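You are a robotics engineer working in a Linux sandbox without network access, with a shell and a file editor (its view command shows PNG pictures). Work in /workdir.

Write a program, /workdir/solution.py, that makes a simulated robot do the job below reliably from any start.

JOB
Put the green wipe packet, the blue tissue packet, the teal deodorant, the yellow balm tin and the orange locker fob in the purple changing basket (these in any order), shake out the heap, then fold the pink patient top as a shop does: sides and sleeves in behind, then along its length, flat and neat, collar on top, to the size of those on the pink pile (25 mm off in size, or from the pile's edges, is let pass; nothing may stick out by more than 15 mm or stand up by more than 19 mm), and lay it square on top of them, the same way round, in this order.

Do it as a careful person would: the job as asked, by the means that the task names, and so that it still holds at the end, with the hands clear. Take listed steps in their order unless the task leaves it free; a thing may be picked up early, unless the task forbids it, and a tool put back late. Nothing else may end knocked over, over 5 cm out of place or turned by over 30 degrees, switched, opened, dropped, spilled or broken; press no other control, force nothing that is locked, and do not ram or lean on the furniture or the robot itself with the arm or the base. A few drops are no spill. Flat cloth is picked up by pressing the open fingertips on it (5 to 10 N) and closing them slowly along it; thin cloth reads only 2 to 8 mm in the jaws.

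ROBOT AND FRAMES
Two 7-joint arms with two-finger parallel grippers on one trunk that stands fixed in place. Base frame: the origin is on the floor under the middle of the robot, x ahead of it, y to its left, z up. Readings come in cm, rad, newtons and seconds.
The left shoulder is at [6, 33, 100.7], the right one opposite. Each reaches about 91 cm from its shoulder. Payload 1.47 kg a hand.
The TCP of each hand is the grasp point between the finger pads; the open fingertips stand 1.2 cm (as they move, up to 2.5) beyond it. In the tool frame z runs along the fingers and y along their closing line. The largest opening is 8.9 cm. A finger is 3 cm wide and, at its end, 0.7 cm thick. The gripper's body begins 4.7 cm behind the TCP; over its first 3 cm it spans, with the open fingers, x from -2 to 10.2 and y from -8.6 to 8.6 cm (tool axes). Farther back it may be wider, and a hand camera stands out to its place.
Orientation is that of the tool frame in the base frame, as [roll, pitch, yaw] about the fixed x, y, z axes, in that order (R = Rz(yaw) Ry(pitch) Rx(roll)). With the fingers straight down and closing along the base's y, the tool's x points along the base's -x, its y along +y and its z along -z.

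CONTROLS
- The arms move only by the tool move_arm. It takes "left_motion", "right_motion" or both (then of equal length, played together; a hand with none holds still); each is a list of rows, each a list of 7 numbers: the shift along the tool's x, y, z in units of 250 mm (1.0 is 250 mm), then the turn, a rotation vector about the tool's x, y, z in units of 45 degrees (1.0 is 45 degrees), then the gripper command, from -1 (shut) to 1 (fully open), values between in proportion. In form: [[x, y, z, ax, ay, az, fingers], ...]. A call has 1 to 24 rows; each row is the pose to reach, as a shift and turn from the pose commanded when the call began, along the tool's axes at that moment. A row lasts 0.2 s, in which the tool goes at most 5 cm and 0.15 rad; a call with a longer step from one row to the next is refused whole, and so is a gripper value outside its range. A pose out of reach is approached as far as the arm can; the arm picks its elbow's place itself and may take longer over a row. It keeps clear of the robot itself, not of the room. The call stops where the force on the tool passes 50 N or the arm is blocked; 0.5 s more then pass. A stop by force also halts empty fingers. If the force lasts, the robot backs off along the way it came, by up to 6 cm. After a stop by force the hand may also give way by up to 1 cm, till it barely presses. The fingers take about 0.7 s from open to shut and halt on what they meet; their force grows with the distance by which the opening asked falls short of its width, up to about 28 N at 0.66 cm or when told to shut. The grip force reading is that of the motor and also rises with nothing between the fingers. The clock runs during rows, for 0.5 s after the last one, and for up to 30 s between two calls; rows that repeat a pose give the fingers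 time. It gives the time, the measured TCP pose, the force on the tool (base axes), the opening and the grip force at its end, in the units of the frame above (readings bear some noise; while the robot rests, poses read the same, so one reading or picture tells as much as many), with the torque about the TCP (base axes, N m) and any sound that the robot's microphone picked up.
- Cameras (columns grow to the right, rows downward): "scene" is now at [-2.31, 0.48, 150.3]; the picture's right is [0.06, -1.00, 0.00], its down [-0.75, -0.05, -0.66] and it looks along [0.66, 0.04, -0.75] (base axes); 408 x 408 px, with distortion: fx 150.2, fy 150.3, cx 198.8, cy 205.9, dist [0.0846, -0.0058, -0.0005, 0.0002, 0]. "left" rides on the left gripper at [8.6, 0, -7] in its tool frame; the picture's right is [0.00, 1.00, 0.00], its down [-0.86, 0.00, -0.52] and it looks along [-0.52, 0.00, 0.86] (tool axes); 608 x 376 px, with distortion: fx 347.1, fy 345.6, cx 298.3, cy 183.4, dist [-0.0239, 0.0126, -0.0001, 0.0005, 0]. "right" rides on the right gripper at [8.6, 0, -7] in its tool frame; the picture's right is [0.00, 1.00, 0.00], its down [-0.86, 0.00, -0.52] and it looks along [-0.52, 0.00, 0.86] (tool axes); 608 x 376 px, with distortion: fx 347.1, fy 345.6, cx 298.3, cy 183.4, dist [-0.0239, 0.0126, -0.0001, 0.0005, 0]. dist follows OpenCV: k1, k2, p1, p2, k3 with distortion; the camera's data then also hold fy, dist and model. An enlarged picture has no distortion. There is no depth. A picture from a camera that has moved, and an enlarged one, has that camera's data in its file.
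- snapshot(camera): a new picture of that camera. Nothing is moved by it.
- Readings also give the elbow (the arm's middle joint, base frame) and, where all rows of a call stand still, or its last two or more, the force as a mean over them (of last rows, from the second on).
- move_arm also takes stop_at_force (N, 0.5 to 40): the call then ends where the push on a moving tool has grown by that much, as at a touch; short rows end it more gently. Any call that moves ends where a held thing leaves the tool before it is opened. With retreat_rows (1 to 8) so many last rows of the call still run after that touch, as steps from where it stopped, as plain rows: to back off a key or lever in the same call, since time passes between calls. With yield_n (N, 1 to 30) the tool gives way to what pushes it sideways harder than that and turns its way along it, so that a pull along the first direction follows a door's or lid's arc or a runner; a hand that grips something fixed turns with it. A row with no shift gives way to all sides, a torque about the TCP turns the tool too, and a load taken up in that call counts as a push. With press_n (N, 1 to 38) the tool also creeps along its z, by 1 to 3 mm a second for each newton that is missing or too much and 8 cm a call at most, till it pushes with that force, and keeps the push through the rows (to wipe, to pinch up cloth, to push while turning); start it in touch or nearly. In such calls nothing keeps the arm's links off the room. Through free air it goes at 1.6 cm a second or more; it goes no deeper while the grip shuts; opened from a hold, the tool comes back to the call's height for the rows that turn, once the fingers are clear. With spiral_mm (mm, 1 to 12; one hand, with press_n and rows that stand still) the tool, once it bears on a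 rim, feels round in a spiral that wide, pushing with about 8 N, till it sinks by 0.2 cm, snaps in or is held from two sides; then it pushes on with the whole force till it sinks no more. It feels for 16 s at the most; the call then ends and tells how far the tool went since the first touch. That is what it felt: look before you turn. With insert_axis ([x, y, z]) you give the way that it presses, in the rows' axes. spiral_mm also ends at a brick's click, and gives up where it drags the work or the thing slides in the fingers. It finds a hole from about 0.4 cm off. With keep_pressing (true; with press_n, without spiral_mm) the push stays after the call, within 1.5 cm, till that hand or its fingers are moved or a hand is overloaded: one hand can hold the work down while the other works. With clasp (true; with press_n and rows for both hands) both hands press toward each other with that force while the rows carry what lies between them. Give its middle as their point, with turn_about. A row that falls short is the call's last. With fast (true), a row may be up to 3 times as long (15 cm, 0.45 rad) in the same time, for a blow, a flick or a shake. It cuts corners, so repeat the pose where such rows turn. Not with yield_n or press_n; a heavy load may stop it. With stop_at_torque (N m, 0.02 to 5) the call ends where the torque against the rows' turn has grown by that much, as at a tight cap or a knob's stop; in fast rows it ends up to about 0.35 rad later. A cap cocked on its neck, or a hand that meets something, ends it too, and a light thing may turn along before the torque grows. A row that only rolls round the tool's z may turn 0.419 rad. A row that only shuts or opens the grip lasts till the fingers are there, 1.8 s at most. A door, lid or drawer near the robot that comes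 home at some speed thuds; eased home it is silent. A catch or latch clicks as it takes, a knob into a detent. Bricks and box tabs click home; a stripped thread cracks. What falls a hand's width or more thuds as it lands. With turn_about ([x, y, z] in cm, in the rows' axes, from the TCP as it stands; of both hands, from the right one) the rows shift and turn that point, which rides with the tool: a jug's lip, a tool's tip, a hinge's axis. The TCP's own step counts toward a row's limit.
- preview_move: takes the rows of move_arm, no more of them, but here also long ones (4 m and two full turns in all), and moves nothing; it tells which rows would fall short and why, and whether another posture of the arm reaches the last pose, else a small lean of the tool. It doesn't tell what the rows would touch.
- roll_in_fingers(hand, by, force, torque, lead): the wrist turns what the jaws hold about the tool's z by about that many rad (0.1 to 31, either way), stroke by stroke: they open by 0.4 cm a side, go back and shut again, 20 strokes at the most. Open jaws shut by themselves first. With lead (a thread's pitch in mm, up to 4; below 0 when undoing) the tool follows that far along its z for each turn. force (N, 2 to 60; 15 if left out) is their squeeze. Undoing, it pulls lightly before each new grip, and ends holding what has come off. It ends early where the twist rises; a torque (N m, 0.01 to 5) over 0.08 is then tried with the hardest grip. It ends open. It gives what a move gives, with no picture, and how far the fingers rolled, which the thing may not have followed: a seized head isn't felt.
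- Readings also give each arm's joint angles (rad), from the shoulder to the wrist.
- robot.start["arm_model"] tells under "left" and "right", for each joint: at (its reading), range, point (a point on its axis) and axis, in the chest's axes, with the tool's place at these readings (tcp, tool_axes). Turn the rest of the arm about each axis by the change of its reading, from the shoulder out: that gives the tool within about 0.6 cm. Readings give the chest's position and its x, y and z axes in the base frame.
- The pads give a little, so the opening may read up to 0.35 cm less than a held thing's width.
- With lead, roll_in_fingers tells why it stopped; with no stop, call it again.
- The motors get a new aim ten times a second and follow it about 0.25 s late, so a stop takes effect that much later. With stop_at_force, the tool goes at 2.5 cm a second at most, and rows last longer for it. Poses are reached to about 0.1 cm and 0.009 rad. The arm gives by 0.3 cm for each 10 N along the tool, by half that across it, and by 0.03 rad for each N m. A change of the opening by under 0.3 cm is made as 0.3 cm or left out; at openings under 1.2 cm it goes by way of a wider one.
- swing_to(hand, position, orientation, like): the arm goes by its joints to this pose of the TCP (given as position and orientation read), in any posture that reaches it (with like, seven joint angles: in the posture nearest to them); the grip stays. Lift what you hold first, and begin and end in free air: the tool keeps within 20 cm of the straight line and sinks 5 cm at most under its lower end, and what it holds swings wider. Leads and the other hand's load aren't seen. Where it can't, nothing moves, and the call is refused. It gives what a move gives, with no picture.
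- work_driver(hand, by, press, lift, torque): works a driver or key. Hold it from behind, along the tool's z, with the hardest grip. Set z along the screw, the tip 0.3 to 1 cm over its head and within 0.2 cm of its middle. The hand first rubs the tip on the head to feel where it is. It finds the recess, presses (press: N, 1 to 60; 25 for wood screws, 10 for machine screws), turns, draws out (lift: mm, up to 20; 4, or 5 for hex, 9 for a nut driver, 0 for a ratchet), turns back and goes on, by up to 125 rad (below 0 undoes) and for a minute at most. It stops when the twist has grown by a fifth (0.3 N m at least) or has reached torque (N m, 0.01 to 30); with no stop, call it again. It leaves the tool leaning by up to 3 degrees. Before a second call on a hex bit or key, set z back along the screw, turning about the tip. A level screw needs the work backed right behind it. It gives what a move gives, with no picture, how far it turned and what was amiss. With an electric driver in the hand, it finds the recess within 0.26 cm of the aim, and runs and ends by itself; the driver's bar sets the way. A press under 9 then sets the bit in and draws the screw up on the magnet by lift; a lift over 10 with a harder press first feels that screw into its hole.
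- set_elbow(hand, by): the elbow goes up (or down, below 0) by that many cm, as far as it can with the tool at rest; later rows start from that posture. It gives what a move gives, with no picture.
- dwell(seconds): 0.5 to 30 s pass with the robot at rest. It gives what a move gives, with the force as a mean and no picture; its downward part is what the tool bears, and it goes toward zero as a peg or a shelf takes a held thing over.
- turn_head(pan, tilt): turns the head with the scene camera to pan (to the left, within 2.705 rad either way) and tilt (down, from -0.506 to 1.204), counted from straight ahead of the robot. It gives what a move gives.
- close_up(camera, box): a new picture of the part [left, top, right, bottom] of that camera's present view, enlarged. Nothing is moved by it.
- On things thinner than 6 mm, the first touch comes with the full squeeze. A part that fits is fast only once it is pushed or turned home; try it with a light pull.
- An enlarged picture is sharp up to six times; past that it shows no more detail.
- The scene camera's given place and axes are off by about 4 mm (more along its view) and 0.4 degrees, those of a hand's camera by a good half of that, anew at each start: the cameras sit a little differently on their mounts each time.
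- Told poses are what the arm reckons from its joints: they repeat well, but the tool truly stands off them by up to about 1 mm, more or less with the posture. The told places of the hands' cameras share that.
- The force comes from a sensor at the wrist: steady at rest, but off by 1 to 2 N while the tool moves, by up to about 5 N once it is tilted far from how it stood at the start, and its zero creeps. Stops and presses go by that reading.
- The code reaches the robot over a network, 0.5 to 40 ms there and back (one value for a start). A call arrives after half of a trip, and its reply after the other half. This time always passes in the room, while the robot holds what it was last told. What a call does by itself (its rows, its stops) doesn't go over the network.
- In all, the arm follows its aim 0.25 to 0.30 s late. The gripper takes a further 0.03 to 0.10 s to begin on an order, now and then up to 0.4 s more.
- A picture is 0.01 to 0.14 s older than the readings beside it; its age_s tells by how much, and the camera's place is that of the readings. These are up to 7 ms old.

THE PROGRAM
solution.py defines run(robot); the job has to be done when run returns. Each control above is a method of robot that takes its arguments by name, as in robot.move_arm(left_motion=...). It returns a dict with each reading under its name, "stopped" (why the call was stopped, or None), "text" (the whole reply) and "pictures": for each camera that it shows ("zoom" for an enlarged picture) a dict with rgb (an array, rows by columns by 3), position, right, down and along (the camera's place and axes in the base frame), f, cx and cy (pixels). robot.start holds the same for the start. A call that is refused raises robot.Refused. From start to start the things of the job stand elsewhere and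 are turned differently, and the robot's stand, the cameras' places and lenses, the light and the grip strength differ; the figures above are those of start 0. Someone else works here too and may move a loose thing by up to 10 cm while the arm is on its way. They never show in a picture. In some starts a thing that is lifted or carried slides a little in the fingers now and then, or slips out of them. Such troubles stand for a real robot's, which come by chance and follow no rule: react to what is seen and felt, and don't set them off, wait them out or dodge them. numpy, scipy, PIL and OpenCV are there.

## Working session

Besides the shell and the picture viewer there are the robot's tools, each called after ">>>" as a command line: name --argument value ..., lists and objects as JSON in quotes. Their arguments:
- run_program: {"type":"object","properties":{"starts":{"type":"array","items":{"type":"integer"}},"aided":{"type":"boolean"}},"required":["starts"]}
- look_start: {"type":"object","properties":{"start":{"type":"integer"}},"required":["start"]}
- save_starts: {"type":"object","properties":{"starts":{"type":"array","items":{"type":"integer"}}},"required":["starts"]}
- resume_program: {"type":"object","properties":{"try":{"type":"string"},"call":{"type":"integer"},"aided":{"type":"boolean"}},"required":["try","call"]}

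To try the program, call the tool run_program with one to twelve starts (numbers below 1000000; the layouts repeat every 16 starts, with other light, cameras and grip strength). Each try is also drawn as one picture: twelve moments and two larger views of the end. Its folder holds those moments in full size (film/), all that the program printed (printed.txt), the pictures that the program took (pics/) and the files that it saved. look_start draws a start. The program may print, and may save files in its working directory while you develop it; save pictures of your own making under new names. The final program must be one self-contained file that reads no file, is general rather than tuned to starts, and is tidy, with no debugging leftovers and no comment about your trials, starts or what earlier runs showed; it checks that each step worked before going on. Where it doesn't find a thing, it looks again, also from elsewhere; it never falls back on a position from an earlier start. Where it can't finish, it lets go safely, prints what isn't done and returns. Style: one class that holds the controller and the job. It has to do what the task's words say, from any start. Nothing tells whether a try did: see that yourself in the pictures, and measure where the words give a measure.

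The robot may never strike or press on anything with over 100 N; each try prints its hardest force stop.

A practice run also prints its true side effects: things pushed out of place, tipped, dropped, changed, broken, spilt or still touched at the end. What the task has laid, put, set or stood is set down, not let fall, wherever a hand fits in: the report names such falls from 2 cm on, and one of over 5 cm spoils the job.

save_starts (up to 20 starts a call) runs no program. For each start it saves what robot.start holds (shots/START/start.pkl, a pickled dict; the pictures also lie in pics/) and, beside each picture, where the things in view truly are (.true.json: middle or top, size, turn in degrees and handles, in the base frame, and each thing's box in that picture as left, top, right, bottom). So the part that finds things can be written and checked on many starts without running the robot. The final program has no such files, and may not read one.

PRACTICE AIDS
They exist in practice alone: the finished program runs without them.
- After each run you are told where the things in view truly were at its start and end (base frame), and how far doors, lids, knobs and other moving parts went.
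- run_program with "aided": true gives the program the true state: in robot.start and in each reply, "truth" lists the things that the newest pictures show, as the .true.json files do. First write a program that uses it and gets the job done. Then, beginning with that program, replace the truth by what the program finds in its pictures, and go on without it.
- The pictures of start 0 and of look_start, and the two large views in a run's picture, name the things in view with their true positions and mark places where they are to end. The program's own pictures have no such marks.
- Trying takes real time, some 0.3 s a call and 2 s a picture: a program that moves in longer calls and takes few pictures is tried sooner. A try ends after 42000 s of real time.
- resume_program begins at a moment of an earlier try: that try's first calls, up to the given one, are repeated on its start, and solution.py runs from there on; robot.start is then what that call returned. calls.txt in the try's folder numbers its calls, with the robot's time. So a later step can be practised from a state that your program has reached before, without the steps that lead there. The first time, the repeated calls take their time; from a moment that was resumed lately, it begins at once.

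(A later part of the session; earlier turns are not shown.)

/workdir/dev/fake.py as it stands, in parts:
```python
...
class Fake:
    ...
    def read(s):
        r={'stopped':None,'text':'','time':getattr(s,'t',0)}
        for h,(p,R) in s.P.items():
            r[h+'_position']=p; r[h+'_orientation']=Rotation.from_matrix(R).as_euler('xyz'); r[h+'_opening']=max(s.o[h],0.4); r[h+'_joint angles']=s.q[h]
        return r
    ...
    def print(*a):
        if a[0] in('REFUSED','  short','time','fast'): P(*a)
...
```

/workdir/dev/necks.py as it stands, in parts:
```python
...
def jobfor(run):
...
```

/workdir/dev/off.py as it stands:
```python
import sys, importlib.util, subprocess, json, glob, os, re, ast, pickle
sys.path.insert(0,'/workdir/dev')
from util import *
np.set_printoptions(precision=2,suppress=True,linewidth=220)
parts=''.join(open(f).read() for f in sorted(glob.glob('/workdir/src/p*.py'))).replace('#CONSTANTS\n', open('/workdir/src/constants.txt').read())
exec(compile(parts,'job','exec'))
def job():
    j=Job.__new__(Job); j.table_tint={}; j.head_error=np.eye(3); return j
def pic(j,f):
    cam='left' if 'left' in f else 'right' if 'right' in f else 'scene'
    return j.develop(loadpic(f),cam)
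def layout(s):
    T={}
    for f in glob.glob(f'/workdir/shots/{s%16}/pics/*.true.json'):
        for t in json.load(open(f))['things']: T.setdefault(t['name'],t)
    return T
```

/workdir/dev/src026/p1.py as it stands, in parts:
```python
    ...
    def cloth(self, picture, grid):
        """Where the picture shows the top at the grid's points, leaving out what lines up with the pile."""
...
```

View /tmp/m.png

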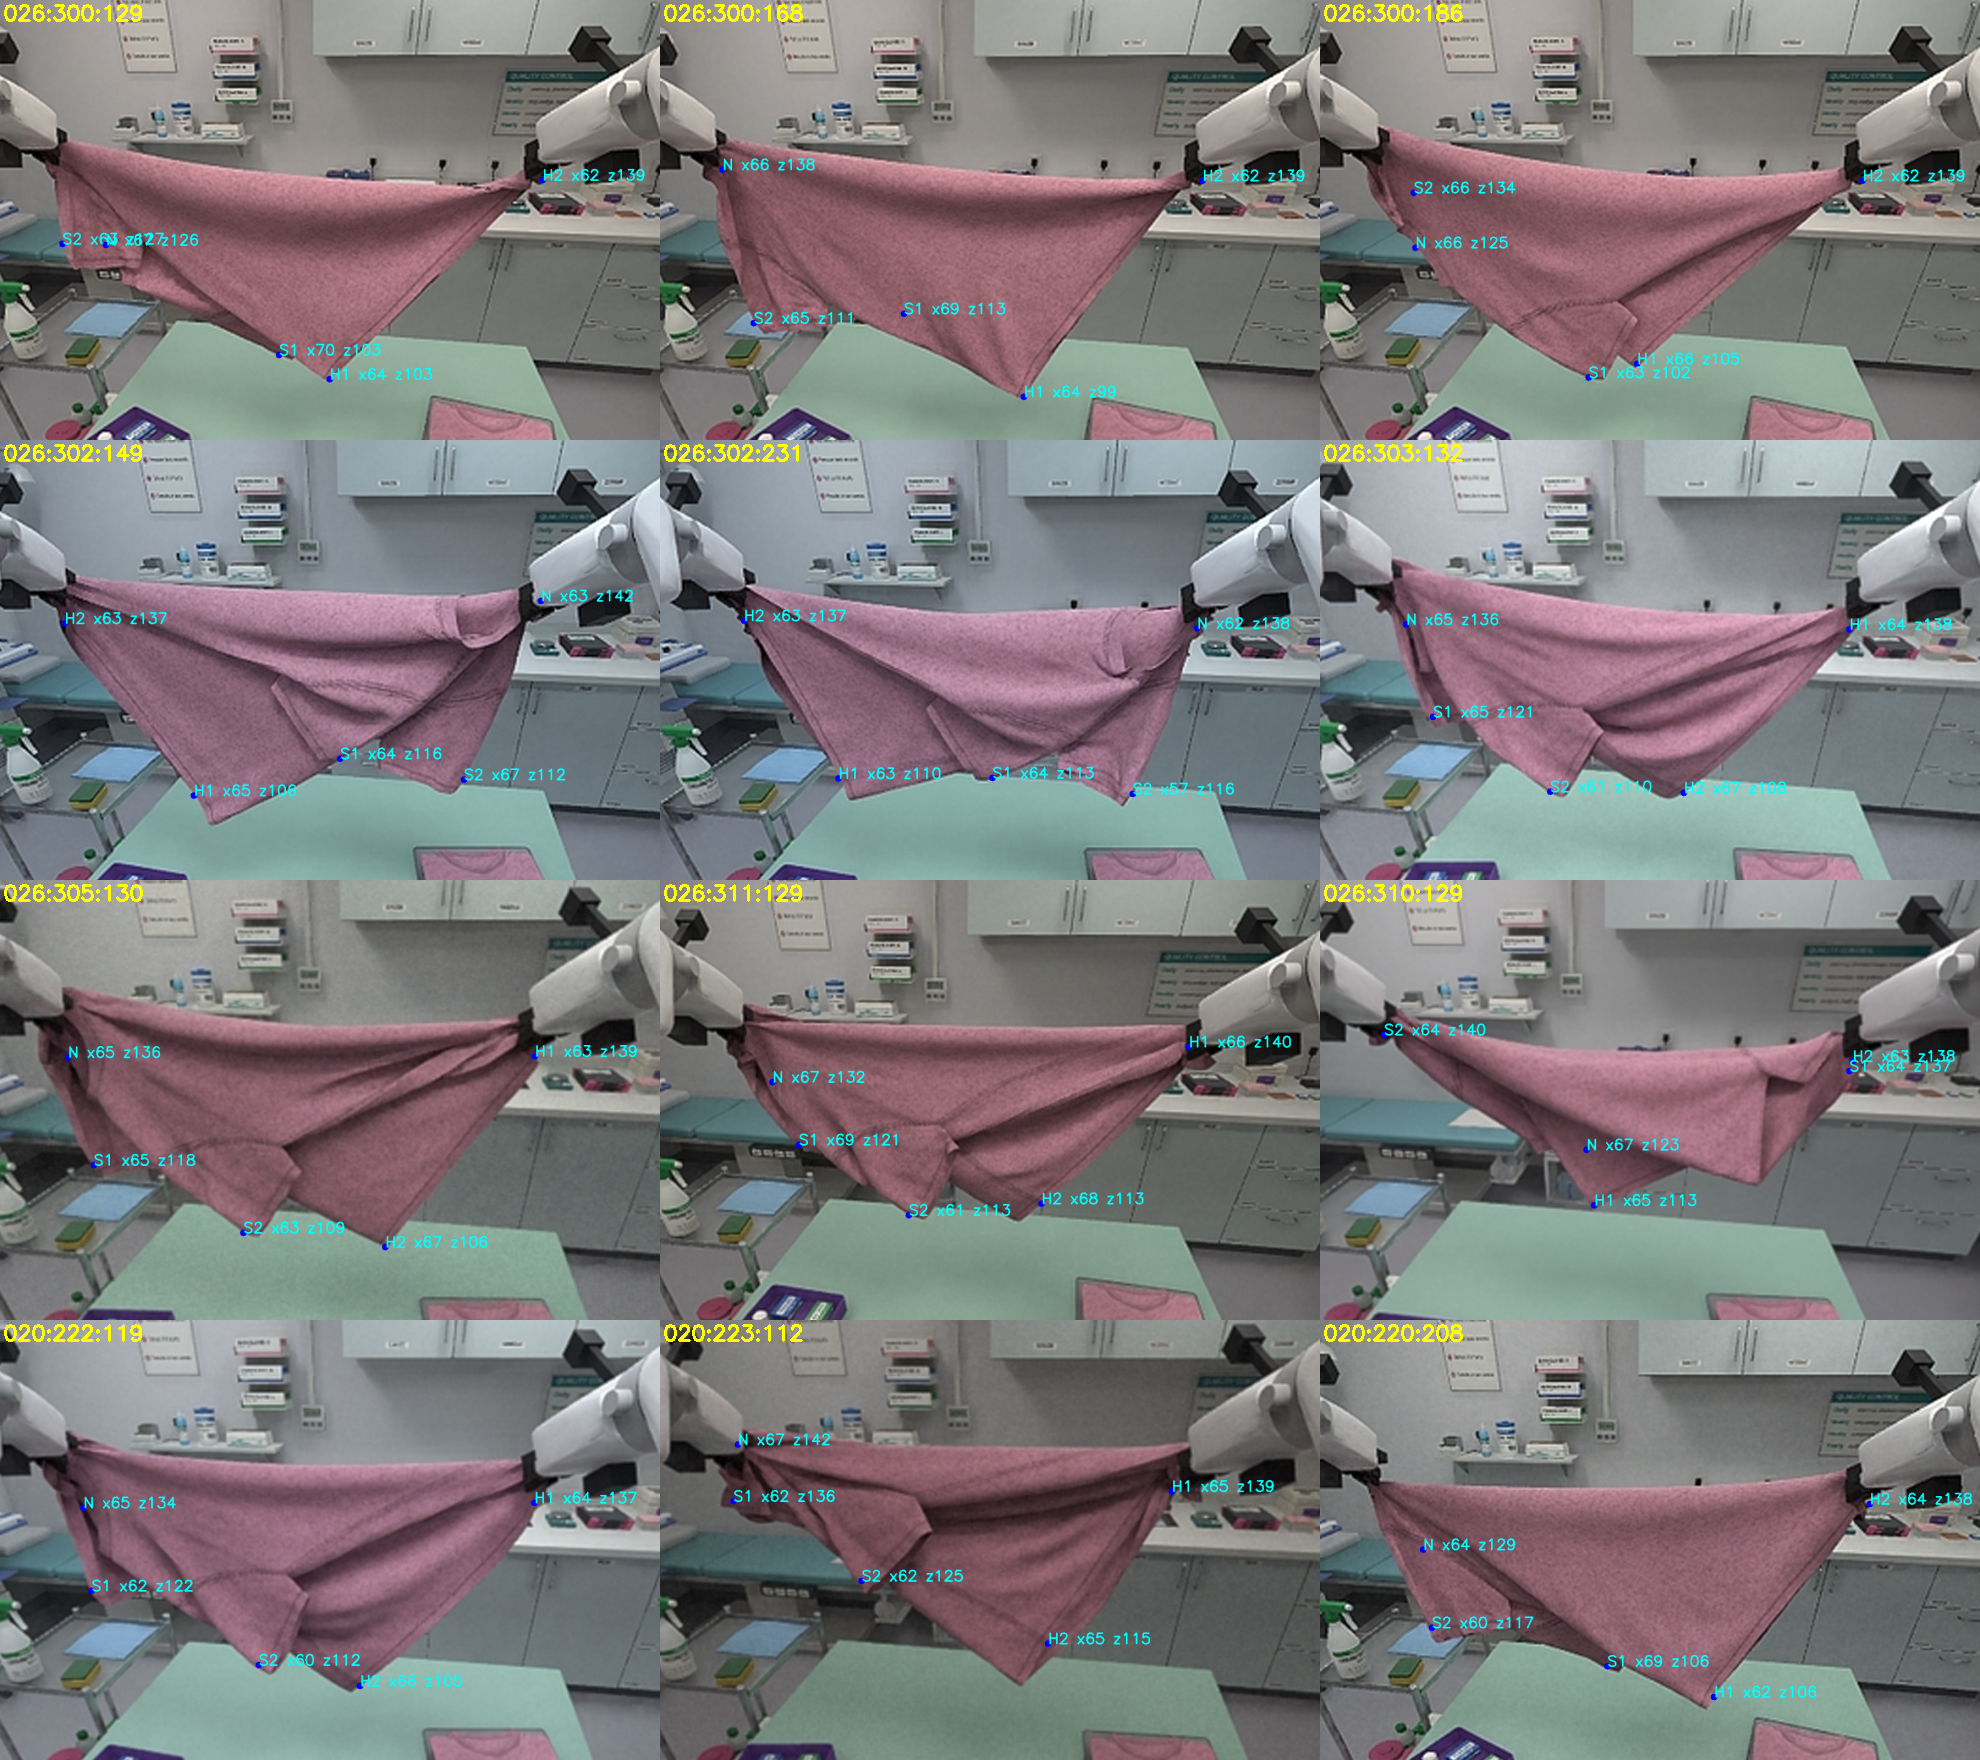

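```bash
cd /workdir/dev; cat necks.py | head -40; cat > prof.py <<'EOF'
exec(open('/workdir/dev/necks.py').read().split("if __name__")[0])
import pickle
out=[]
for b in sys.argv[1:]:
  for run in sorted(glob.glob('/workdir/runs/%s_start*'%b)):
    j,idx=jobfor(run); T=None; F=None; L=R=None; stage=None
    for d in idx:
        T=d.get('truth',T); L=d.get('l',L); R=d.get('r',R)
        if 'file' in d: F=d
        if d['line'].startswith('=='): stage=d['line'].split()[1]
        if d['line'].startswith("outline ('left', 'right')") and stage=='hold_up':
            P=dict(zip(('H1','H2','S1','S2','N'),T['own_corners']+[T['neck']]))
            near=lambda p:' '.join('%s:%d'%(k,v) for v,k in sorted((np.linalg.norm(p-np.array(q)),k) for k,q in P.items())[:2])
            span=float(d['line'].split()[3]); p=pic(j,F['file'])
            mid=(L+R)/2; x=mid[0]+2.0; z=mid[2]-0.7
            y,drop=np.meshgrid(np.arange(mid[1]-span/2-20,mid[1]+span/2+20,0.5),np.arange(0,z-74+4,0.5),indexing='ij')
            grid=np.dstack([np.full_like(y,x),y,z-drop])
            try: depths=(j.cloth(p,grid)*drop).max(1)
            except RuntimeError: continue
            out.append(dict(tag=f"{b}:{run[-3:]}:{F['n']}",span=span,l=near(L),r=near(R),off=y[:,0]-mid[1],depths=depths))
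pickle.dump(out,open('/tmp/prof.pkl','wb'))
EOF
python3 prof.py 020 026; python3 - <<'EOF'
import pickle,numpy as np
for o in pickle.load(open('/tmp/prof.pkl','rb')):
    if o['span']<50: continue
    off,d,s=o['off'],o['depths'],o['span']
    f=lambda side:[int(d[side*off>s/2-k].max()) for k in (0,3,6,9)]
    steps=(d[:-8]-d[8:])*np.sign(off[4:-4])*(abs(off[4:-4])<s/2-9)
    print(o['tag'],s,'|',o['l'].ljust(12),f(1),'|',o['r'].ljust(12),f(-1),'max',d.max(),'notch',steps.max(),int(off[steps.argmax()+4]))
EOF
```

```text
exec(open('/workdir/dev/off.py').read())
from idx import *
import builtins
def state(idx):
    for d in idx:
        if 'STATE' in d['line']: return ast.literal_eval(d['line'].split('STATE ')[1])
def jobfor(run):
    idx=index(run); j=job(); S=state(idx); j.pile=(np.array(S['pile'][0]),S['pile'][1]); j.basket=(np.array(S['basket'][0]),S['basket'][1])
    j.head_error=Rotation.from_rotvec(S['head']).as_matrix(); seen=set()
    for d in idx:
        if 'file' in d:
            cam='left' if 'left' in d['file'] else 'right' if 'right' in d['file'] else 'scene'
            if cam not in seen: seen.add(cam); pic(j,d['file'])
            if len(seen)==3: break
    return j,idx
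def rect(j,f,xs,ys,z=74.6,pitch=0.1):
    p=pic(j,f); g=j.level_grid(xs,ys,z,pitch); im=cv2.remap(cv2.imread(f),j.project(p,g).astype(np.float32),None,cv2.INTER_LINEAR)
    return np.ascontiguousarray(im[::-1,::-1]), lambda q:(int((ys[1]-q[1])/pitch),int((xs[1]-q[0])/pitch))
def cases(runs,stage,cam,nth=0):
    for run in runs:
        j,idx=jobfor(run)
        for i,d in enumerate(idx):
            if d['line'].startswith('== '+stage):
                got=[]; truth=None
                for e in idx[i+1:]:
                    if e['line'].startswith('=='): break
                    truth=e.get('truth',truth)
                    if 'file' in e and cam in os.path.basename(e['file']): got.append((e,truth))
                if len(got)>nth: yield run,j,got[nth][0],got[nth][1]
if __name__=='__main__':
    ims=[]
    for run,j,d,T in cases(sorted(glob.glob('/workdir/runs/020_start*')),'take_side','left'):
        n=T['neck']; im,px=rect(j,d['file'],(n[0]-30,n[0]+10),(n[1]-30,n[1]+30),pitch=0.1)
        cv2.circle(im,px(n),3,(0,0,255),-1)
        for c in T['own_corners'][2:]: cv2.circle(im,px(c),3,(255,0,0),-1)
        h=T['own_corners']; cv2.putText(im,f"{run[-3:]} #{d['n']} {'front' if h[0][1]>h[1][1] else 'back'} {n}",(3,13),0,0.45,(0,255,255),1); ims.append(im)
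    while len(ims)%3: ims.append(ims[0]*0)
    cv2.imwrite('/tmp/m.png',np.vstack([np.hstack(ims[i:i+3]) for i in range(0,len(ims),3)]))
020:212:114 58.9 | H2:3 H1:4    [22, 22, 22, 22] | N:1 S2:26    [0, 6, 10, 14] max 24.5 notch 6.0 -18
020:212:131 51.2 | H2:4 H1:4    [20, 20, 20, 46] | S1:3 N:35    [3, 29, 32, 37] max 46.5 notch 8.0 16
020:212:199 60.3 | S2:2 N:34    [0, 3, 5, 8] | S1:8 N:35    [8, 39, 39, 39] max 42.0 notch 31.5 16
020:212:228 56.8 | H1:3 H2:42   [4, 5, 8, 22] | N:3 S2:31    [27, 40, 40, 41] max 41.0 notch 18.0 19
020:213:110 67.4 | H1:3 H2:37   [0, 5, 9, 12] | S1:3 N:35    [3, 13, 19, 25] max 41.5 notch 20.5 17
020:213:125 56.5 | S2:5 N:29    [6, 39, 40, 41] | S1:3 N:35    [0, 4, 5, 8] max 42.5 notch 35.5 -18
020:214:114 65.1 | H1:9 S2:38   [10, 12, 15, 23] | S1:2 N:33    [0, 2, 10, 16] max 34.0 notch 16.5 22
020:214:132 62.3 | S2:1 N:35    [3, 5, 6, 43] | S1:2 N:34    [0, 0, 3, 5] max 43.5 notch 38.0 -20
020:215:108 61.5 | N:5 S1:17    [14, 17, 19, 21] | H1:5 H2:24   [3, 5, 10, 13] max 32.0 notch 11.0 0
020:216:108 66.8 | S2:2 N:32    [11, 19, 26, 27] | H2:2 H1:40   [3, 6, 10, 14] max 45.0 notch 22.5 -15
020:216:125 61.2 | S2:3 N:33    [3, 5, 7, 45] | S1:3 N:33    [6, 7, 7, 39] max 46.5 notch 37.5 21
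020:217:108 61.4 | S2:2 N:35    [0, 5, 7, 9] | S1:4 H2:6    [5, 6, 11, 14] max 27.5 notch 4.5 5
020:217:180 56.7 | S2:4 N:25    [21, 33, 36, 38] | H2:18 H1:18  [3, 4, 10, 16] max 51.5 notch 18.0 -4
020:217:193 54.4 | S2:4 N:25    [8, 8, 46, 48] | S1:1 N:34    [3, 7, 46, 47] max 49.0 notch 1.5 -18
020:217:227 66.0 | H1:3 H2:40   [0, 3, 7, 10] | N:0 S1:2     [10, 13, 15, 15] max 27.0 notch 5.5 18
020:218:119 71.6 | S2:2 N:34    [3, 10, 18, 25] | H2:3 H1:43   [0, 5, 8, 11] max 42.0 notch 22.0 -17
020:218:137 65.0 | S2:2 N:34    [0, 3, 5, 47] | S1:3 N:37    [5, 9, 10, 12] max 50.0 notch 41.5 23
020:219:110 69.2 | H1:3 H2:41   [0, 4, 7, 10] | S1:3 N:33    [3, 10, 19, 26] max 41.5 notch 20.5 15
020:219:126 59.1 | S2:3 N:31    [5, 5, 29, 44] | S1:3 N:34    [0, 3, 4, 40] max 44.0 notch 37.0 -20
020:219:169 71.3 | H1:2 H2:37   [0, 1, 5, 8] | S1:3 N:34    [6, 13, 18, 23] max 40.5 notch 24.0 18
020:219:184 60.0 | S2:2 N:32    [4, 4, 44, 44] | S1:3 N:35    [0, 5, 5, 7] max 45.5 notch 39.5 -20
020:220:108 59.6 | S2:2 N:34    [4, 6, 11, 14] | H2:3 S1:30   [0, 7, 27, 27] max 29.5 notch 5.5 17
020:220:124 59.4 | S2:2 N:34    [0, 4, 44, 45] | S1:5 N:32    [7, 11, 11, 30] max 49.0 notch 31.0 -20
020:220:208 69.7 | N:13 S2:25   [19, 28, 28, 28] | H2:3 H1:38   [4, 11, 16, 22] max 38.0 notch 9.0 -20
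020:221:109 63.5 | S2:2 N:33    [0, 4, 8, 11] | H2:3 S1:33   [0, 6, 25, 29] max 29.0 notch 5.0 17
020:221:125 59.2 | S2:2 N:33    [0, 2, 3, 45] | S1:7 N:31    [11, 11, 22, 39] max 50.5 notch 10.5 -20
020:221:180 71.7 | H1:3 H2:41   [0, 4, 7, 9] | S1:2 N:34    [0, 7, 14, 19] max 39.5 notch 24.0 18
020:221:195 55.9 | S2:5 N:28    [6, 41, 42, 42] | S1:2 N:34    [0, 1, 4, 6] max 44.5 notch 38.0 -16
020:222:119 64.1 | N:8 S1:19    [21, 21, 21, 21] | H1:4 H2:42   [4, 10, 14, 18] max 34.0 notch 5.0 -22
020:223:112 61.6 | N:4 S1:5     [8, 8, 8, 9] | H1:4 H2:31   [0, 5, 11, 18] max 32.5 notch 7.5 -21
020:223:140 56.8 | N:5 S1:22    [16, 23, 24, 24] | H1:3 H2:27   [0, 0, 1, 3] max 29.0 notch 20.5 -18
020:223:172 62.2 | S1:1 N:33    [2, 4, 44, 45] | S2:1 N:37    [0, 6, 8, 8] max 48.0 notch 40.0 -19
026:300:129 69.7 | S2:14 N:17   [19, 19, 19, 22] | H2:2 H1:46   [0, 5, 10, 14] max 38.0 notch 5.5 -24
026:300:149 71.4 | N:12 S2:18   [22, 22, 22, 22] | H2:2 H1:47   [0, 4, 8, 13] max 37.5 notch 6.0 -21
026:300:168 69.2 | N:5 S2:30    [30, 30, 30, 30] | H2:2 H1:46   [0, 5, 11, 16] max 41.0 notch 10.0 -16
026:300:186 69.7 | S2:8 N:16    [10, 13, 21, 23] | H2:2 H1:47   [0, 4, 8, 11] max 39.0 notch 5.5 0
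026:300:203 66.9 | S2:10 N:16   [11, 14, 21, 23] | H2:2 H1:40   [0, 3, 7, 11] max 37.5 notch 8.0 -3
026:300:220 66.9 | S2:10 N:16   [11, 14, 22, 23] | H2:2 H1:39   [0, 6, 10, 14] max 38.0 notch 8.0 -3
026:300:237 66.9 | S2:11 N:17   [11, 14, 22, 23] | H2:2 H1:40   [0, 2, 7, 11] max 38.5 notch 9.5 -4
026:301:127 64.0 | N:13 S2:15   [20, 20, 20, 21] | H2:4 S1:43   [3, 15, 20, 26] max 36.5 notch 7.5 -19
026:301:145 67.6 | S2:2 N:36    [9, 15, 22, 28] | H2:4 H1:44   [3, 6, 10, 13] max 41.5 notch 25.5 -22
026:301:163 64.3 | S2:3 N:36    [5, 6, 8, 9] | S1:3 N:34    [6, 6, 6, 39] max 46.5 notch 37.5 21
026:302:149 68.0 | H2:5 H1:38   [9, 14, 20, 24] | N:0 S2:29    [0, 15, 26, 29] max 40.5 notch 10.0 19
026:302:168 68.3 | H2:5 H1:38   [10, 15, 21, 26] | N:6 S2:31    [0, 17, 26, 30] max 40.5 notch 8.5 20
026:302:186 66.4 | H2:4 H1:38   [10, 15, 21, 26] | N:6 S2:26    [0, 8, 22, 24] max 37.5 notch 6.5 19
026:302:231 65.2 | H2:4 H1:32   [8, 19, 25, 34] | N:3 S2:26    [3, 20, 30, 31] max 35.0 notch 6.0 23
026:303:132 66.9 | N:6 S1:21    [20, 21, 21, 23] | H1:4 H2:40   [0, 6, 11, 15] max 33.5 notch 5.5 -23
026:303:151 68.4 | N:7 S1:21    [15, 22, 22, 22] | H1:4 H2:38   [0, 3, 8, 13] max 31.0 notch 6.0 -24
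026:303:169 66.4 | N:7 S1:21    [20, 22, 22, 22] | H1:4 H2:38   [0, 4, 9, 14] max 31.0 notch 5.5 -23
026:303:187 66.4 | N:7 S1:21    [20, 22, 22, 22] | H1:4 H2:38   [0, 3, 8, 13] max 31.0 notch 5.5 -23
026:303:205 66.2 | N:7 S1:22    [20, 22, 22, 22] | H1:3 H2:37   [0, 4, 10, 15] max 31.0 notch 6.0 -24
026:303:224 68.4 | N:7 S1:22    [15, 22, 22, 22] | H1:3 H2:39   [0, 6, 11, 14] max 30.5 notch 5.0 -24
026:304:130 68.8 | S2:2 N:34    [0, 9, 14, 21] | H2:3 H1:44   [0, 3, 6, 9] max 38.5 notch 24.5 -20
026:304:147 62.3 | S2:2 N:34    [0, 3, 5, 42] | S1:2 N:35    [3, 5, 5, 27] max 45.5 notch 38.0 -21
026:305:130 64.3 | N:6 S1:23    [23, 23, 23, 23] | H1:2 H2:40   [0, 8, 13, 18] max 32.5 notch 6.5 -22
026:305:149 66.5 | N:6 S1:23    [24, 24, 24, 24] | H1:2 H2:41   [0, 5, 9, 14] max 31.5 notch 7.0 -23
026:305:168 67.7 | N:6 S1:24    [24, 24, 24, 24] | H1:2 H2:45   [0, 5, 10, 14] max 33.0 notch 7.0 -22
026:305:186 66.5 | N:6 S1:24    [24, 24, 24, 24] | H1:2 H2:43   [0, 4, 9, 14] max 32.5 notch 7.0 -23
026:305:204 66.2 | N:6 S1:24    [25, 25, 25, 25] | H1:2 H2:44   [0, 4, 8, 13] max 33.0 notch 7.5 -23
026:305:240 66.2 | S1:3 N:5     [8, 11, 14, 19] | H1:1 H2:44   [0, 3, 7, 11] max 33.0 notch 6.0 -23
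026:306:140 69.7 | S2:1 N:33    [9, 16, 22, 26] | H2:4 H1:42   [3, 4, 6, 11] max 43.5 notch 22.0 -15
026:306:155 60.1 | S2:1 N:33    [0, 4, 6, 8] | S1:3 N:33    [7, 7, 18, 48] max 48.0 notch 38.5 20
026:307:129 64.1 | S2:2 N:34    [5, 11, 16, 21] | H2:10 S1:45  [0, 14, 17, 19] max 41.0 notch 21.5 -21
026:307:146 62.3 | S2:2 N:34    [3, 3, 4, 43] | S1:3 N:34    [5, 8, 9, 9] max 47.5 notch 38.0 -20
026:308:140 66.9 | S1:4 N:27    [9, 15, 19, 22] | H1:3 H2:38   [0, 6, 10, 14] max 39.0 notch 14.0 -12
026:308:160 71.9 | S1:4 N:28    [10, 18, 22, 25] | H1:2 H2:43   [0, 5, 7, 10] max 43.0 notch 17.5 -9
026:308:174 57.2 | S1:4 N:28    [4, 4, 5, 45] | S2:2 N:35    [4, 6, 40, 47] max 47.5 notch 19.5 19
026:309:130 68.5 | S2:1 N:33    [0, 6, 13, 23] | H2:2 H1:44   [0, 5, 8, 11] max 39.5 notch 23.0 -18
026:309:146 62.8 | S2:1 N:33    [0, 1, 3, 21] | S1:3 N:36    [0, 4, 5, 42] max 43.5 notch 37.5 22
026:310:129 63.9 | S2:2 N:35    [0, 3, 6, 8] | H2:2 S1:4    [6, 11, 16, 21] max 26.5 notch 6.5 5
026:310:148 64.6 | S2:3 N:34    [2, 3, 6, 9] | H2:2 S1:5    [6, 9, 13, 17] max 28.5 notch 5.0 4
026:310:167 65.9 | S2:2 N:35    [0, 4, 6, 8] | H2:2 S1:5    [6, 10, 14, 17] max 29.0 notch 5.0 -23
026:310:186 66.3 | S2:2 N:35    [0, 3, 6, 8] | H2:3 S1:5    [6, 10, 13, 17] max 29.5 notch 4.5 1
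026:310:205 67.4 | S2:2 N:35    [0, 2, 5, 7] | H2:2 S1:5    [6, 11, 15, 19] max 30.5 notch 5.5 11
026:310:224 67.3 | S2:1 N:35    [0, 1, 4, 6] | H2:2 S1:5    [6, 10, 14, 18] max 30.0 notch 5.5 10
026:310:242 65.1 | S2:1 N:33    [0, 0, 4, 7] | H2:2 S1:5    [6, 10, 14, 18] max 30.0 notch 5.5 10
026:311:129 65.5 | N:10 S1:22   [7, 13, 17, 19] | H1:4 H2:33   [3, 5, 9, 14] max 30.0 notch 5.5 -23
026:311:148 68.4 | N:11 S1:22   [10, 15, 19, 20] | H1:5 H2:37   [0, 5, 9, 12] max 30.0 notch 5.0 -24
026:311:166 66.3 | N:11 S1:22   [10, 16, 20, 21] | H1:3 H2:37   [3, 7, 12, 15] max 31.0 notch 5.0 -23
026:311:184 66.2 | N:11 S1:23   [9, 18, 21, 22] | H1:3 H2:36   [0, 6, 11, 14] max 30.5 notch 5.5 -24
026:311:202 66.0 | N:11 S1:23   [8, 20, 23, 24] | H1:4 H2:36   [0, 7, 12, 16] max 31.0 notch 5.0 -23
026:311:220 65.9 | N:11 S1:23   [8, 20, 23, 23] | H1:5 H2:37   [0, 8, 13, 17] max 30.0 notch 5.0 -21
```

```bash
cd /workdir/runs; cat /tmp/sed.sh; sh /tmp/sed.sh 026_start302/log.txt | awk '/== take_other_sleeve after call 186/,/== hand_over after call 208/' | cut -c1-230; echo; sh /tmp/sed.sh 026_start303/log.txt | awk '/== hang after call 224/,/== hand_over after call 244/' | cut -c1-230
```

```text
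sed 's/ TRUTH {[^}]*}//; s/ STATE.*//' "$@"
== take_other_sleeve after call 186 t 341.1
notch 66.4204501772759 15.5
#187 6930s move_arm t 346.9 late 0.9 | l [84.  68.8 89.5] F [ 0.   0.  -2.6] o 0.31 j [-0.6  1.1  0.2  1.  -0.5  0.2  0.3] | r [78.  13.3 85.3] F [-0.5  0.  -1. ] o 0.37 j [ 0.3  1.3  0.5  0.9 -1.1  0.3  0.6] 
#188 7013s move_arm t 350.8 late 1.0 | r [ 52.1 -21.6 103.8] F [-0.1 -0.1 -0.4] o 5.95 j [-0.9 -0.3  1.   2.   0.3  1.1 -0.2] 
#189 7056s swing_to t 352.9 late 1.6 | r [ 52.1 -21.6 104. ] F [-0.2  0.3 -0.2] o 5.95 j [ 0.2 -0.2  0.   2.  -0.   1.1  0. ] 
#190 7057s close_up
tip right [70.  14.3] [71.8 15.3]
#191 7122s move_arm t 356.0 late 0.2 | r [72.6 14.5 77.7] F [-0.6 -0.3 -0.7] o 5.95 j [ 0.6  1.1  0.1  1.1 -0.2  0.1  0.1] 
#192 7365s move_arm t 365.0 late 6.7 | r [72.9 14.5 77.1] F [ 0.5 -1.   7. ] o 0.65 j [ 0.6  1.2  0.   1.1 -0.2  0.1  0.1] 
#193 7386s move_arm t 365.8 late 0.1 | r [72.7 14.5 77.6] F [-0.5 -0.2 -0.9] o 0.59 j [ 0.6  1.2  0.1  1.1 -0.2  0.1  0.1] 
pinch {'right': ([73.0, 14.7, 74.0], 0.59)}
== hold_up after call 193 t 365.8
#194 7488s move_arm t 369.7 late 0.4 | l [ 62.3  42.6 141.6] F [ 0.5  0.3 -2.8] o 0.31 j [-0.9 -0.2  0.6  1.4  0.2  0.8 -0.1] | r [ 62.6  -1.1 141.3] F [-0.4 -0.4 -2. ] o 0.56 j [ 0.4  0.2  0.2  1.1 -0.   0.9  0. ] 
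#195 7508s move_arm t 370.5 late 0.1 | l [ 62.3  44.  141.6] F [ 0.5  0.4 -2.5] o 0.31 j [-0.9 -0.2  0.6  1.4  0.2  0.8 -0.1] | r [ 62.6  -2.5 141.3] F [-0.3 -0.1 -2. ] o 0.56 j [ 0.3  0.1  0.2  1.1  0.   0.9 -0. ] 
stretch 46.1 0.1
#196 7527s move_arm t 371.2 late -0.0 | l [ 62.2  45.4 141.6] F [ 0.3  0.1 -2.4] o 0.31 j [-0.9 -0.1  0.6  1.4  0.2  0.8 -0.2] | r [ 62.6  -3.9 141.2] F [-0.7 -0.2 -1.5] o 0.56 j [ 0.3  0.1  0.2  1.1  0.   0.9 -0.1] 
stretch 48.9 0.2
#197 7550s move_arm t 372.1 late 0.2 | l [ 62.3  46.8 141.6] F [ 0.  0. -3.] o 0.31 j [-0.9 -0.1  0.5  1.4  0.2  0.8 -0.2] | r [ 62.6  -5.3 141.3] F [-0.5  0.2 -1.8] o 0.56 j [ 0.3  0.1  0.2  1.2  0.1  0.9 -0.1] 
stretch 51.7 0.4
#198 7574s move_arm t 373.1 late 0.3 | l [ 62.3  48.2 141.6] F [ 0.6  0.5 -2.9] o 0.31 j [-0.9 -0.1  0.5  1.4  0.2  0.8 -0.2] | r [ 62.6  -6.7 141.3] F [-0.5  0.6 -1.7] o 0.56 j [ 0.3  0.1  0.2  1.2  0.1  0.9 -0.1] 
stretch 54.5 0.4
#199 7593s move_arm t 373.8 late -0.0 | l [ 62.3  49.6 141.6] F [ 0.4  0.  -2.9] o 0.31 j [-0.9 -0.1  0.5  1.3  0.3  0.8 -0.2] | r [ 62.6  -8.2 141.3] F [-0.6  0.3 -1.9] o 0.56 j [ 0.2  0.   0.1  1.2  0.2  0.9 -0.2] 
stretch 57.3 0.5
#200 7615s move_arm t 374.8 late 0.3 | l [ 62.3  51.  141.6] F [ 0.3  0.  -3. ] o 0.31 j [-0.9 -0.1  0.5  1.3  0.3  0.9 -0.3] | r [ 62.6  -9.5 141.3] F [-0.7  0.6 -1.6] o 0.56 j [ 0.2  0.   0.1  1.2  0.2  0.9 -0.2] 
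stretch 60.1 0.6
#201 7634s move_arm t 375.5 late -0.0 | l [ 62.3  52.4 141.6] F [ 0.6 -0.3 -2.8] o 0.31 j [-0.9 -0.   0.5  1.3  0.3  0.9 -0.3] | r [ 62.6 -10.9 141.3] F [-0.3  0.5 -1.7] o 0.56 j [ 0.2  0.   0.1  1.3  0.2  0.9 -0.3] 
stretch 62.9 0.8
#202 7676s move_arm t 377.1 late 0.9 | l [ 62.3  53.8 141.6] F [ 0.2 -0.7 -3.2] o 0.31 j [-0.9 -0.   0.5  1.3  0.3  0.9 -0.3] | r [ 62.7 -12.4 141.3] F [-0.5  1.1 -1.7] o 0.59 j [ 0.2 -0.   0.1  1.3  0.3  0.9 -0.3] 
stretch 65.7 1.2
#203 7715s move_arm t 378.6 late -1.6 | l [ 62.5  54.2 136.1] F [-0.8  1.6 -4.2] o 0.31 j [-0.9 -0.1  0.4  1.5  0.4  0.7 -0.4] | r [ 62.8 -12.3 136. ] F [-1.5 -0.4 -0.3] o 0.0 j [ 0.2 -0.1  0.1  1.5  0.3  0.7 -0.4] stopped in row 
Mishap: the top is not in the fingers.
#204 7822s move_arm t 383.1 late 1.2 | r [ 41.7 -52.1 108.2] F [ 0.1  0.  -0.2] o 8.87 j [-0.3 -0.5 -0.1  2.3 -0.1  1.   0.1] 
== hang after call 204 t 383.1
#205 7908s move_arm t 385.9 late 0.1 | l [ 69.6  10.9 110. ] F [ 0.9  0.7 -1.7] o 0.31 j [-0.3  0.4  0.8  1.5 -0.4  0.9  0.2] 
#206 7999s move_arm t 389.1 late 0.9 | l [ 63.   11.1 149. ] F [ 1.3  1.1 -3.8] o 0.31 j [-0.3  0.2  0.9  1.  -0.2  0.9  0.1] | r [ 41.7 -52.1 108.2] F [ 0.6 -0.3 -0.4] o 8.87 j [-0.3 -0.5 -0.1  2.3 -0.1  1.   0.1] 
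#207 8082s move_arm t 392.5 late 0.3 | l [ 63.1  11.  149. ] F [ 1.4  1.3 -4.3] o 0.31 j [-0.4  0.2  1.   1.  -0.3  0.9  0.1] 
#208 8084s close_up
outline ('left',) 79.1 [ 0  0  0 68 68 65 64 62 58  0  0  0  0]
== hand_over after call 208 t 392.5

== hang after call 224 t 411.9
#225 8735s move_arm t 415.2 late 0.8 | l [ 70.2  14.6 117.9] F [-0.3 -0.2 -1. ] o 0.44 j [-0.4  0.5  1.   1.2 -0.5  1.2  0.2] | r [ 74.1 -15.5 107.1] F [ 0.2  0.4 -0.5] o 0.53 j [-0.4  0.6  0.9  1.4 -0.6  0.9  0.3] 
#226 8767s move_arm t 416.6 late 0.7 | r [ 74.1 -15.5 107.2] F [0.  0.2 0. ] o 8.84 j [-0.4  0.6  0.9  1.4 -0.6  0.9  0.3] 
#227 8852s move_arm t 420.2 late 0.9 | l [ 63.6   6.3 148.7] F [-0.2 -0.2 -1.6] o 0.44 j [-0.3  0.3  1.1  1.  -0.5  0.8  0.2] | r [ 42.  -52.1 107.7] F [ 0.   0.6 -0.2] o 8.84 j [-1.1 -0.6  0.5  2.3  0.3  1.  -0.3] 
#228 8951s move_arm t 424.6 late 1.3 | l [ 63.6   6.3 148.7] F [ 0.   0.  -1.5] o 0.44 j [-0.3  0.3  1.   1.  -0.4  0.8  0.2] 
#229 8952s close_up
outline ('left',) 75.3 [ 0  0  0  0 70 73 66 64  0  0  0  0  0]
== hand_over after call 229 t 424.6
#230 9008s move_arm t 427.3 late 0.2 | l [ 86.9  23.6 131.6] F [-0.3  0.3 -1.5] o 0.44 j [-0.2  0.7  0.6  0.8 -0.7  0.4  0.4] 
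#231 9009s close_up
Mishap: the top lies out of reach.
#232 9059s move_arm t 429.8 late 1.0 | r [ 42.  -52.1 107.7] F [ 0.1  0.5 -0.3] o 8.89 j [-1.1 -0.6  0.5  2.3  0.3  1.  -0.3] 
#233 9088s swing_to t 431.2 late 0.9 | r [ 42. -52. 108.] F [ 0.1  0.1 -0.4] o 8.89 j [-0.5 -0.5  0.   2.3  0.   1.  -0. ] 
== hang after call 233 t 431.2
#234 9130s move_arm t 433.1 late 0.0 | l [ 70.3   6.7 109.7] F [ 0.6  0.4 -1. ] o 0.44 j [-0.2  0.5  0.9  1.4 -0.5  1.   0.3] 
#235 9181s move_arm t 435.6 late 0.2 | l [ 63.5   6.3 148.7] F [-0.6 -0.1 -0.9] o 0.44 j [-0.3  0.3  1.   1.  -0.4  0.8  0.2] | r [ 42. -52. 108.] F [ 0.3  0.1 -0.4] o 8.89 j [-0.5 -0.5  0.   2.3  0.   1.  -0. ] 
#236 9244s move_arm t 439.0 late 0.3 | l [ 63.5   6.3 148.7] F [ 0.1 -0.1 -1.6] o 0.44 j [-0.3  0.3  1.1  1.  -0.5  0.8  0.2] 
#237 9245s close_up
outline ('left',) 75.3 [ 0  0  0 57 69 72 65 64  0  0  0  0  0]
== hand_over after call 237 t 439.0
#238 9306s move_arm t 442.2 late 0.3 | l [ 87.2  23.6 131.1] F [-0.6  0.3 -1.4] o 0.44 j [-0.2  0.7  0.6  0.8 -0.8  0.4  0.4] 
#239 9307s close_up
Mishap: the top lies out of reach.
#240 9352s move_arm t 444.3 late 0.6 | r [ 42.  -52.1 108. ] F [ 0.  -0.1 -0.3] o 8.84 j [-0.5 -0.5  0.   2.3  0.   1.  -0. ] 
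== hang after call 240 t 444.3
#241 9401s move_arm t 446.2 late -0.0 | l [ 70.2   6.5 109.7] F [ 0.1  0.  -0.5] o 0.44 j [-0.2  0.5  0.9  1.4 -0.5  1.   0.3] 
#242 9458s move_arm t 448.8 late 0.3 | l [ 63.5   6.3 148.7] F [-0.2  0.  -1.4] o 0.44 j [-0.3  0.2  1.   1.  -0.4  0.8  0.2] | r [ 42. -52. 108.] F [ 0.1  0.7 -0.1] o 8.84 j [-0.5 -0.5  0.   2.3  0.   1.  -0. ] 
#243 9528s move_arm t 452.2 late 0.3 | l [ 63.6   6.3 148.7] F [ 0.  -0.1 -1.3] o 0.44 j [-0.3  0.3  1.   1.  -0.4  0.8  0.2] 
#244 9530s close_up
outline ('left',) 75.3 [ 0  0  0 57 69 72 66 64  0  0  0  0  0]
== hand_over after call 244 t 452.2
```

```bash
cd /workdir/runs; for s in 300 301 302 303 304 305 306 307 308 309 310 311; do echo $s $(grep -E '^basket check' 026_start$s/log.txt | cut -d' ' -f3,4 | tr '\n' '|') ; grep -E '^in basket' 026_start$s/log.txt | sed 's/np.float64//g' | cut -c1-200; done; sh /tmp/sed.sh 026_start302/log.txt | awk '1;/== hang/{exit}' | grep -E '^(pick|locate|basket|in basket|pinch|tip|Mishap)' | sed 's/np.float64//g; s/array//g' | cut -c1-200
```

```text
300 0.0 0.0|1.125 0.0|1.1875 0.0|0.125 0.0|0.5625 0.0|
in basket [(0.0), (14.737499999999999), (17.955), (8.865), (9.3375)]
in basket [(2.025), (14.3775), (20.1375), (8.865), (9.81)]
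301 0.0 0.0|1.9375 0.0|2.6875 0.0|0.25 0.0|0.6875 0.0|
in basket [(0.0), (14.1075), (17.3925), (8.6175), (9.2475)]
in basket [(1.5975), (13.77), (19.4175), (8.594999999999999), (9.495)]
302 0.0 0.0|0.875 0.0|1.6875 0.0|0.25 0.0|0.9375 0.0|
in basket [(0.0), (14.49), (17.572499999999998), (8.91), (9.4725)]
in basket [(1.5525), (13.77), (18.607499999999998), (8.82), (9.4275)]
303 0.0 0.0|0.6875 0.0|2.375 0.0|0.25 0.0|0.375 0.0|
in basket [(0.0), (14.4675), (18.0), (8.549999999999999), (9.315)]
in basket [(1.1025), (14.1075), (20.4075), (8.5275), (9.629999999999999)]
304 0.0 0.0|1.375 0.0|1.375 0.0|0.125 0.0|0.25 0.0|
in basket [(0.0), (14.354999999999999), (18.1125), (8.6625), (9.022499999999999)]
in basket [(1.3499999999999999), (13.95), (20.002499999999998), (8.7075), (9.4275)]
305 0.0 0.0|0.6875 0.0|3.8125 0.0|0.1875 0.0|0.25 0.0|
in basket [(0.0), (14.985), (18.27), (8.8425), (9.719999999999999)]
in basket [(1.3499999999999999), (14.76), (20.61), (8.82), (9.855)]
306 0.0 0.0|0.4375 0.0|2.375 0.0|0.1875 0.0|0.6875 0.0|
in basket [(0.0), (14.872499999999999), (18.7425), (8.8425), (9.5625)]
in basket [(1.6199999999999999), (14.4225), (19.4625), (8.775), (9.6975)]
307 0.0 0.0|0.3125 0.0|2.5 0.0|0.0 0.0|0.75 0.0|
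in basket [(0.0), (14.985), (17.482499999999998), (9.09), (9.36)]
in basket [(1.4625), (14.399999999999999), (20.16), (8.91), (9.7875)]
308 0.0 0.0|0.4375 0.0|2.625 0.0|0.1875 0.0|0.375 0.0|
in basket [(0.0), (14.647499999999999), (17.7975), (8.5725), (9.3825)]
in basket [(1.53), (14.1525), (19.035), (8.6175), (9.6975)]
309 0.0 0.0|0.6875 0.0|3.625 0.0|0.375 0.0|0.4375 0.0|
in basket [(0.0), (14.94), (18.72), (8.9775), (9.6975)]
in basket [(1.755), (14.49), (18.54), (9.0), (9.8775)]
310 0.0 0.0|0.3125 0.0|3.5625 0.0|0.4375 0.0|0.9375 0.0|
in basket [(0.0), (14.129999999999999), (17.6175), (8.9325), (9.9675)]
in basket [(1.6199999999999999), (14.1075), (19.305), (8.955), (9.7425)]
311 0.0 0.0|0.5 0.0|3.5625 0.0|0.25 0.0|0.25 0.0|
in basket [(0.0), (15.209999999999999), (18.9225), (9.067499999999999), (10.035)]
in basket [(1.8225), (14.962499999999999), (21.0825), (9.067499999999999), (10.192499999999999)]
locate [ 73.2 -17.6] (([ 74.7, -18.6]), (0.15504611027306936), (0.2981355066199776), 0)
locate [61.9 61.4] (([63.5, 61.5]), (-0.08726571084897206), (0.37510202881356874), 0)
locate (65, 24) None
locate (58, 42) (([57.2, 27.2]), (1.2217302950957651), (0.6664248233610253), 0)
pick teal deodorant (([57.2, 27.2]), (1.2217302950957651), (0.6664248233610253), 0) (([57.5, 26.8]), (0.1745989794861167), (0.49633989621098273), 0)
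pick teal deodorant (([57.5, 26.8]), (0.1745989794861167), (0.49633989621098273), 0) (([57.1, 26.8]), (0.08719276586434899), (0.27820936757379794), 0)
basket check 0.0 0.0
locate (65, 24) (([59.6, 39.8]), (1.3962567806095163), (1.44058006896823), 0)
locate [59.6 39.8] (([57.8, 39.9]), (-2.3272906823912365e-07), (0.40624150796289477), 1)
pick green wipe packet (([57.8, 39.9]), (-2.3272906823912365e-07), (0.40624150796289477), 1) (([57.7, 41.2]), (-0.03958813611910128), (0.12145171627970575), 0)
pick green wipe packet (([57.7, 41.2]), (-0.03958813611910128), (0.12145171627970575), 0) (([57.8, 41.3]), (-0.05477750305238516), (0.1298533001149861), 0)
basket check 0.875 0.0
locate (65, 24) (([57.3, 33.7]), (-0.04076498898544867), (0.08254269847229383), 0)
pick blue tissue packet (([57.3, 33.7]), (-0.04076498898544867), (0.08254269847229383), 0) (([57.3, 33.8]), (-0.04855297677380821), (0.038167002476772995), 0)
pick blue tissue packet (([57.3, 33.8]), (-0.04855297677380821), (0.038167002476772995), 0) (([57.4, 33.8]), (-0.05013665009806223), (0.08609942149150701), 0)
basket check 1.6875 0.0
locate (65, 24) (([56.7, 20.4]), (1.4337443730028099e-06), (0.07183890853888918), 0)
pick yellow balm tin (([56.7, 20.4]), (1.4337443730028099e-06), (0.07183890853888918), 0) (([56.6, 20.4]), (1.0471976937794447), (0.06902684095345907), 0)
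pick yellow balm tin (([56.6, 20.4]), (1.0471976937794447), (0.06902684095345907), 0) (([56.7, 20.4]), (4.7124479662929986e-06), (0.099435271827559), 0)
locate (65, 24) (([58.1, 26.1]), (-0.523600225505024), (0.0352869094796073), 0)
pick yellow balm tin (([58.1, 26.1]), (-0.523600225505024), (0.0352869094796073), 0) (([58.1, 26.1]), (1.3089955574826977), (0.0697378759686184), 0)
pick yellow balm tin (([58.1, 26.1]), (1.3089955574826977), (0.0697378759686184), 0) (([58.1, 26.1]), (-1.3089970373152253), (0.09532930874286621), 0)
basket check 0.25 0.0
locate (65, 24) (([56.3, 14.1]), (-0.030095936728941508), (0.16624733739113406), 0)
pick orange locker fob (([56.3, 14.1]), (-0.030095936728941508), (0.16624733739113406), 0) (([56.3, 14. ]), (-0.027784010508936197), (0.15488691622713166), 0)
pick orange locker fob (([56.3, 14. ]), (-0.027784010508936197), (0.15488691622713166), 0) (([56.3, 14. ]), (-0.049164741734935236), (0.1722180249429971), 0)
basket check 0.9375 0.0
locate [63.5 61.5] (([63.5, 61.6]), (-0.08726730800781479), (0.3730023861795163), 0)
in basket [(0.0), (14.49), (17.572499999999998), (8.91), (9.4725)]
in basket [(1.5525), (13.77), (18.607499999999998), (8.82), (9.4275)]
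locate [ 73.2 -17.6] (([ 74.7, -18.6]), (0.15338308247500998), (0.296029746637979), 0)
locate [61.9 61.4] (([63.6, 61.6]), (-0.08726395044026214), (0.37675886736366904), 0)
tip left [87.1 21.3] [72.8 27.8]
pinch {'left': ([73.9, 26.4, 74.0], 0.0)}
tip left [87.1 21.3] [73.2 27.8]
pinch {'left': ([75.3, 26.1, 74.0], 0.28)}
```

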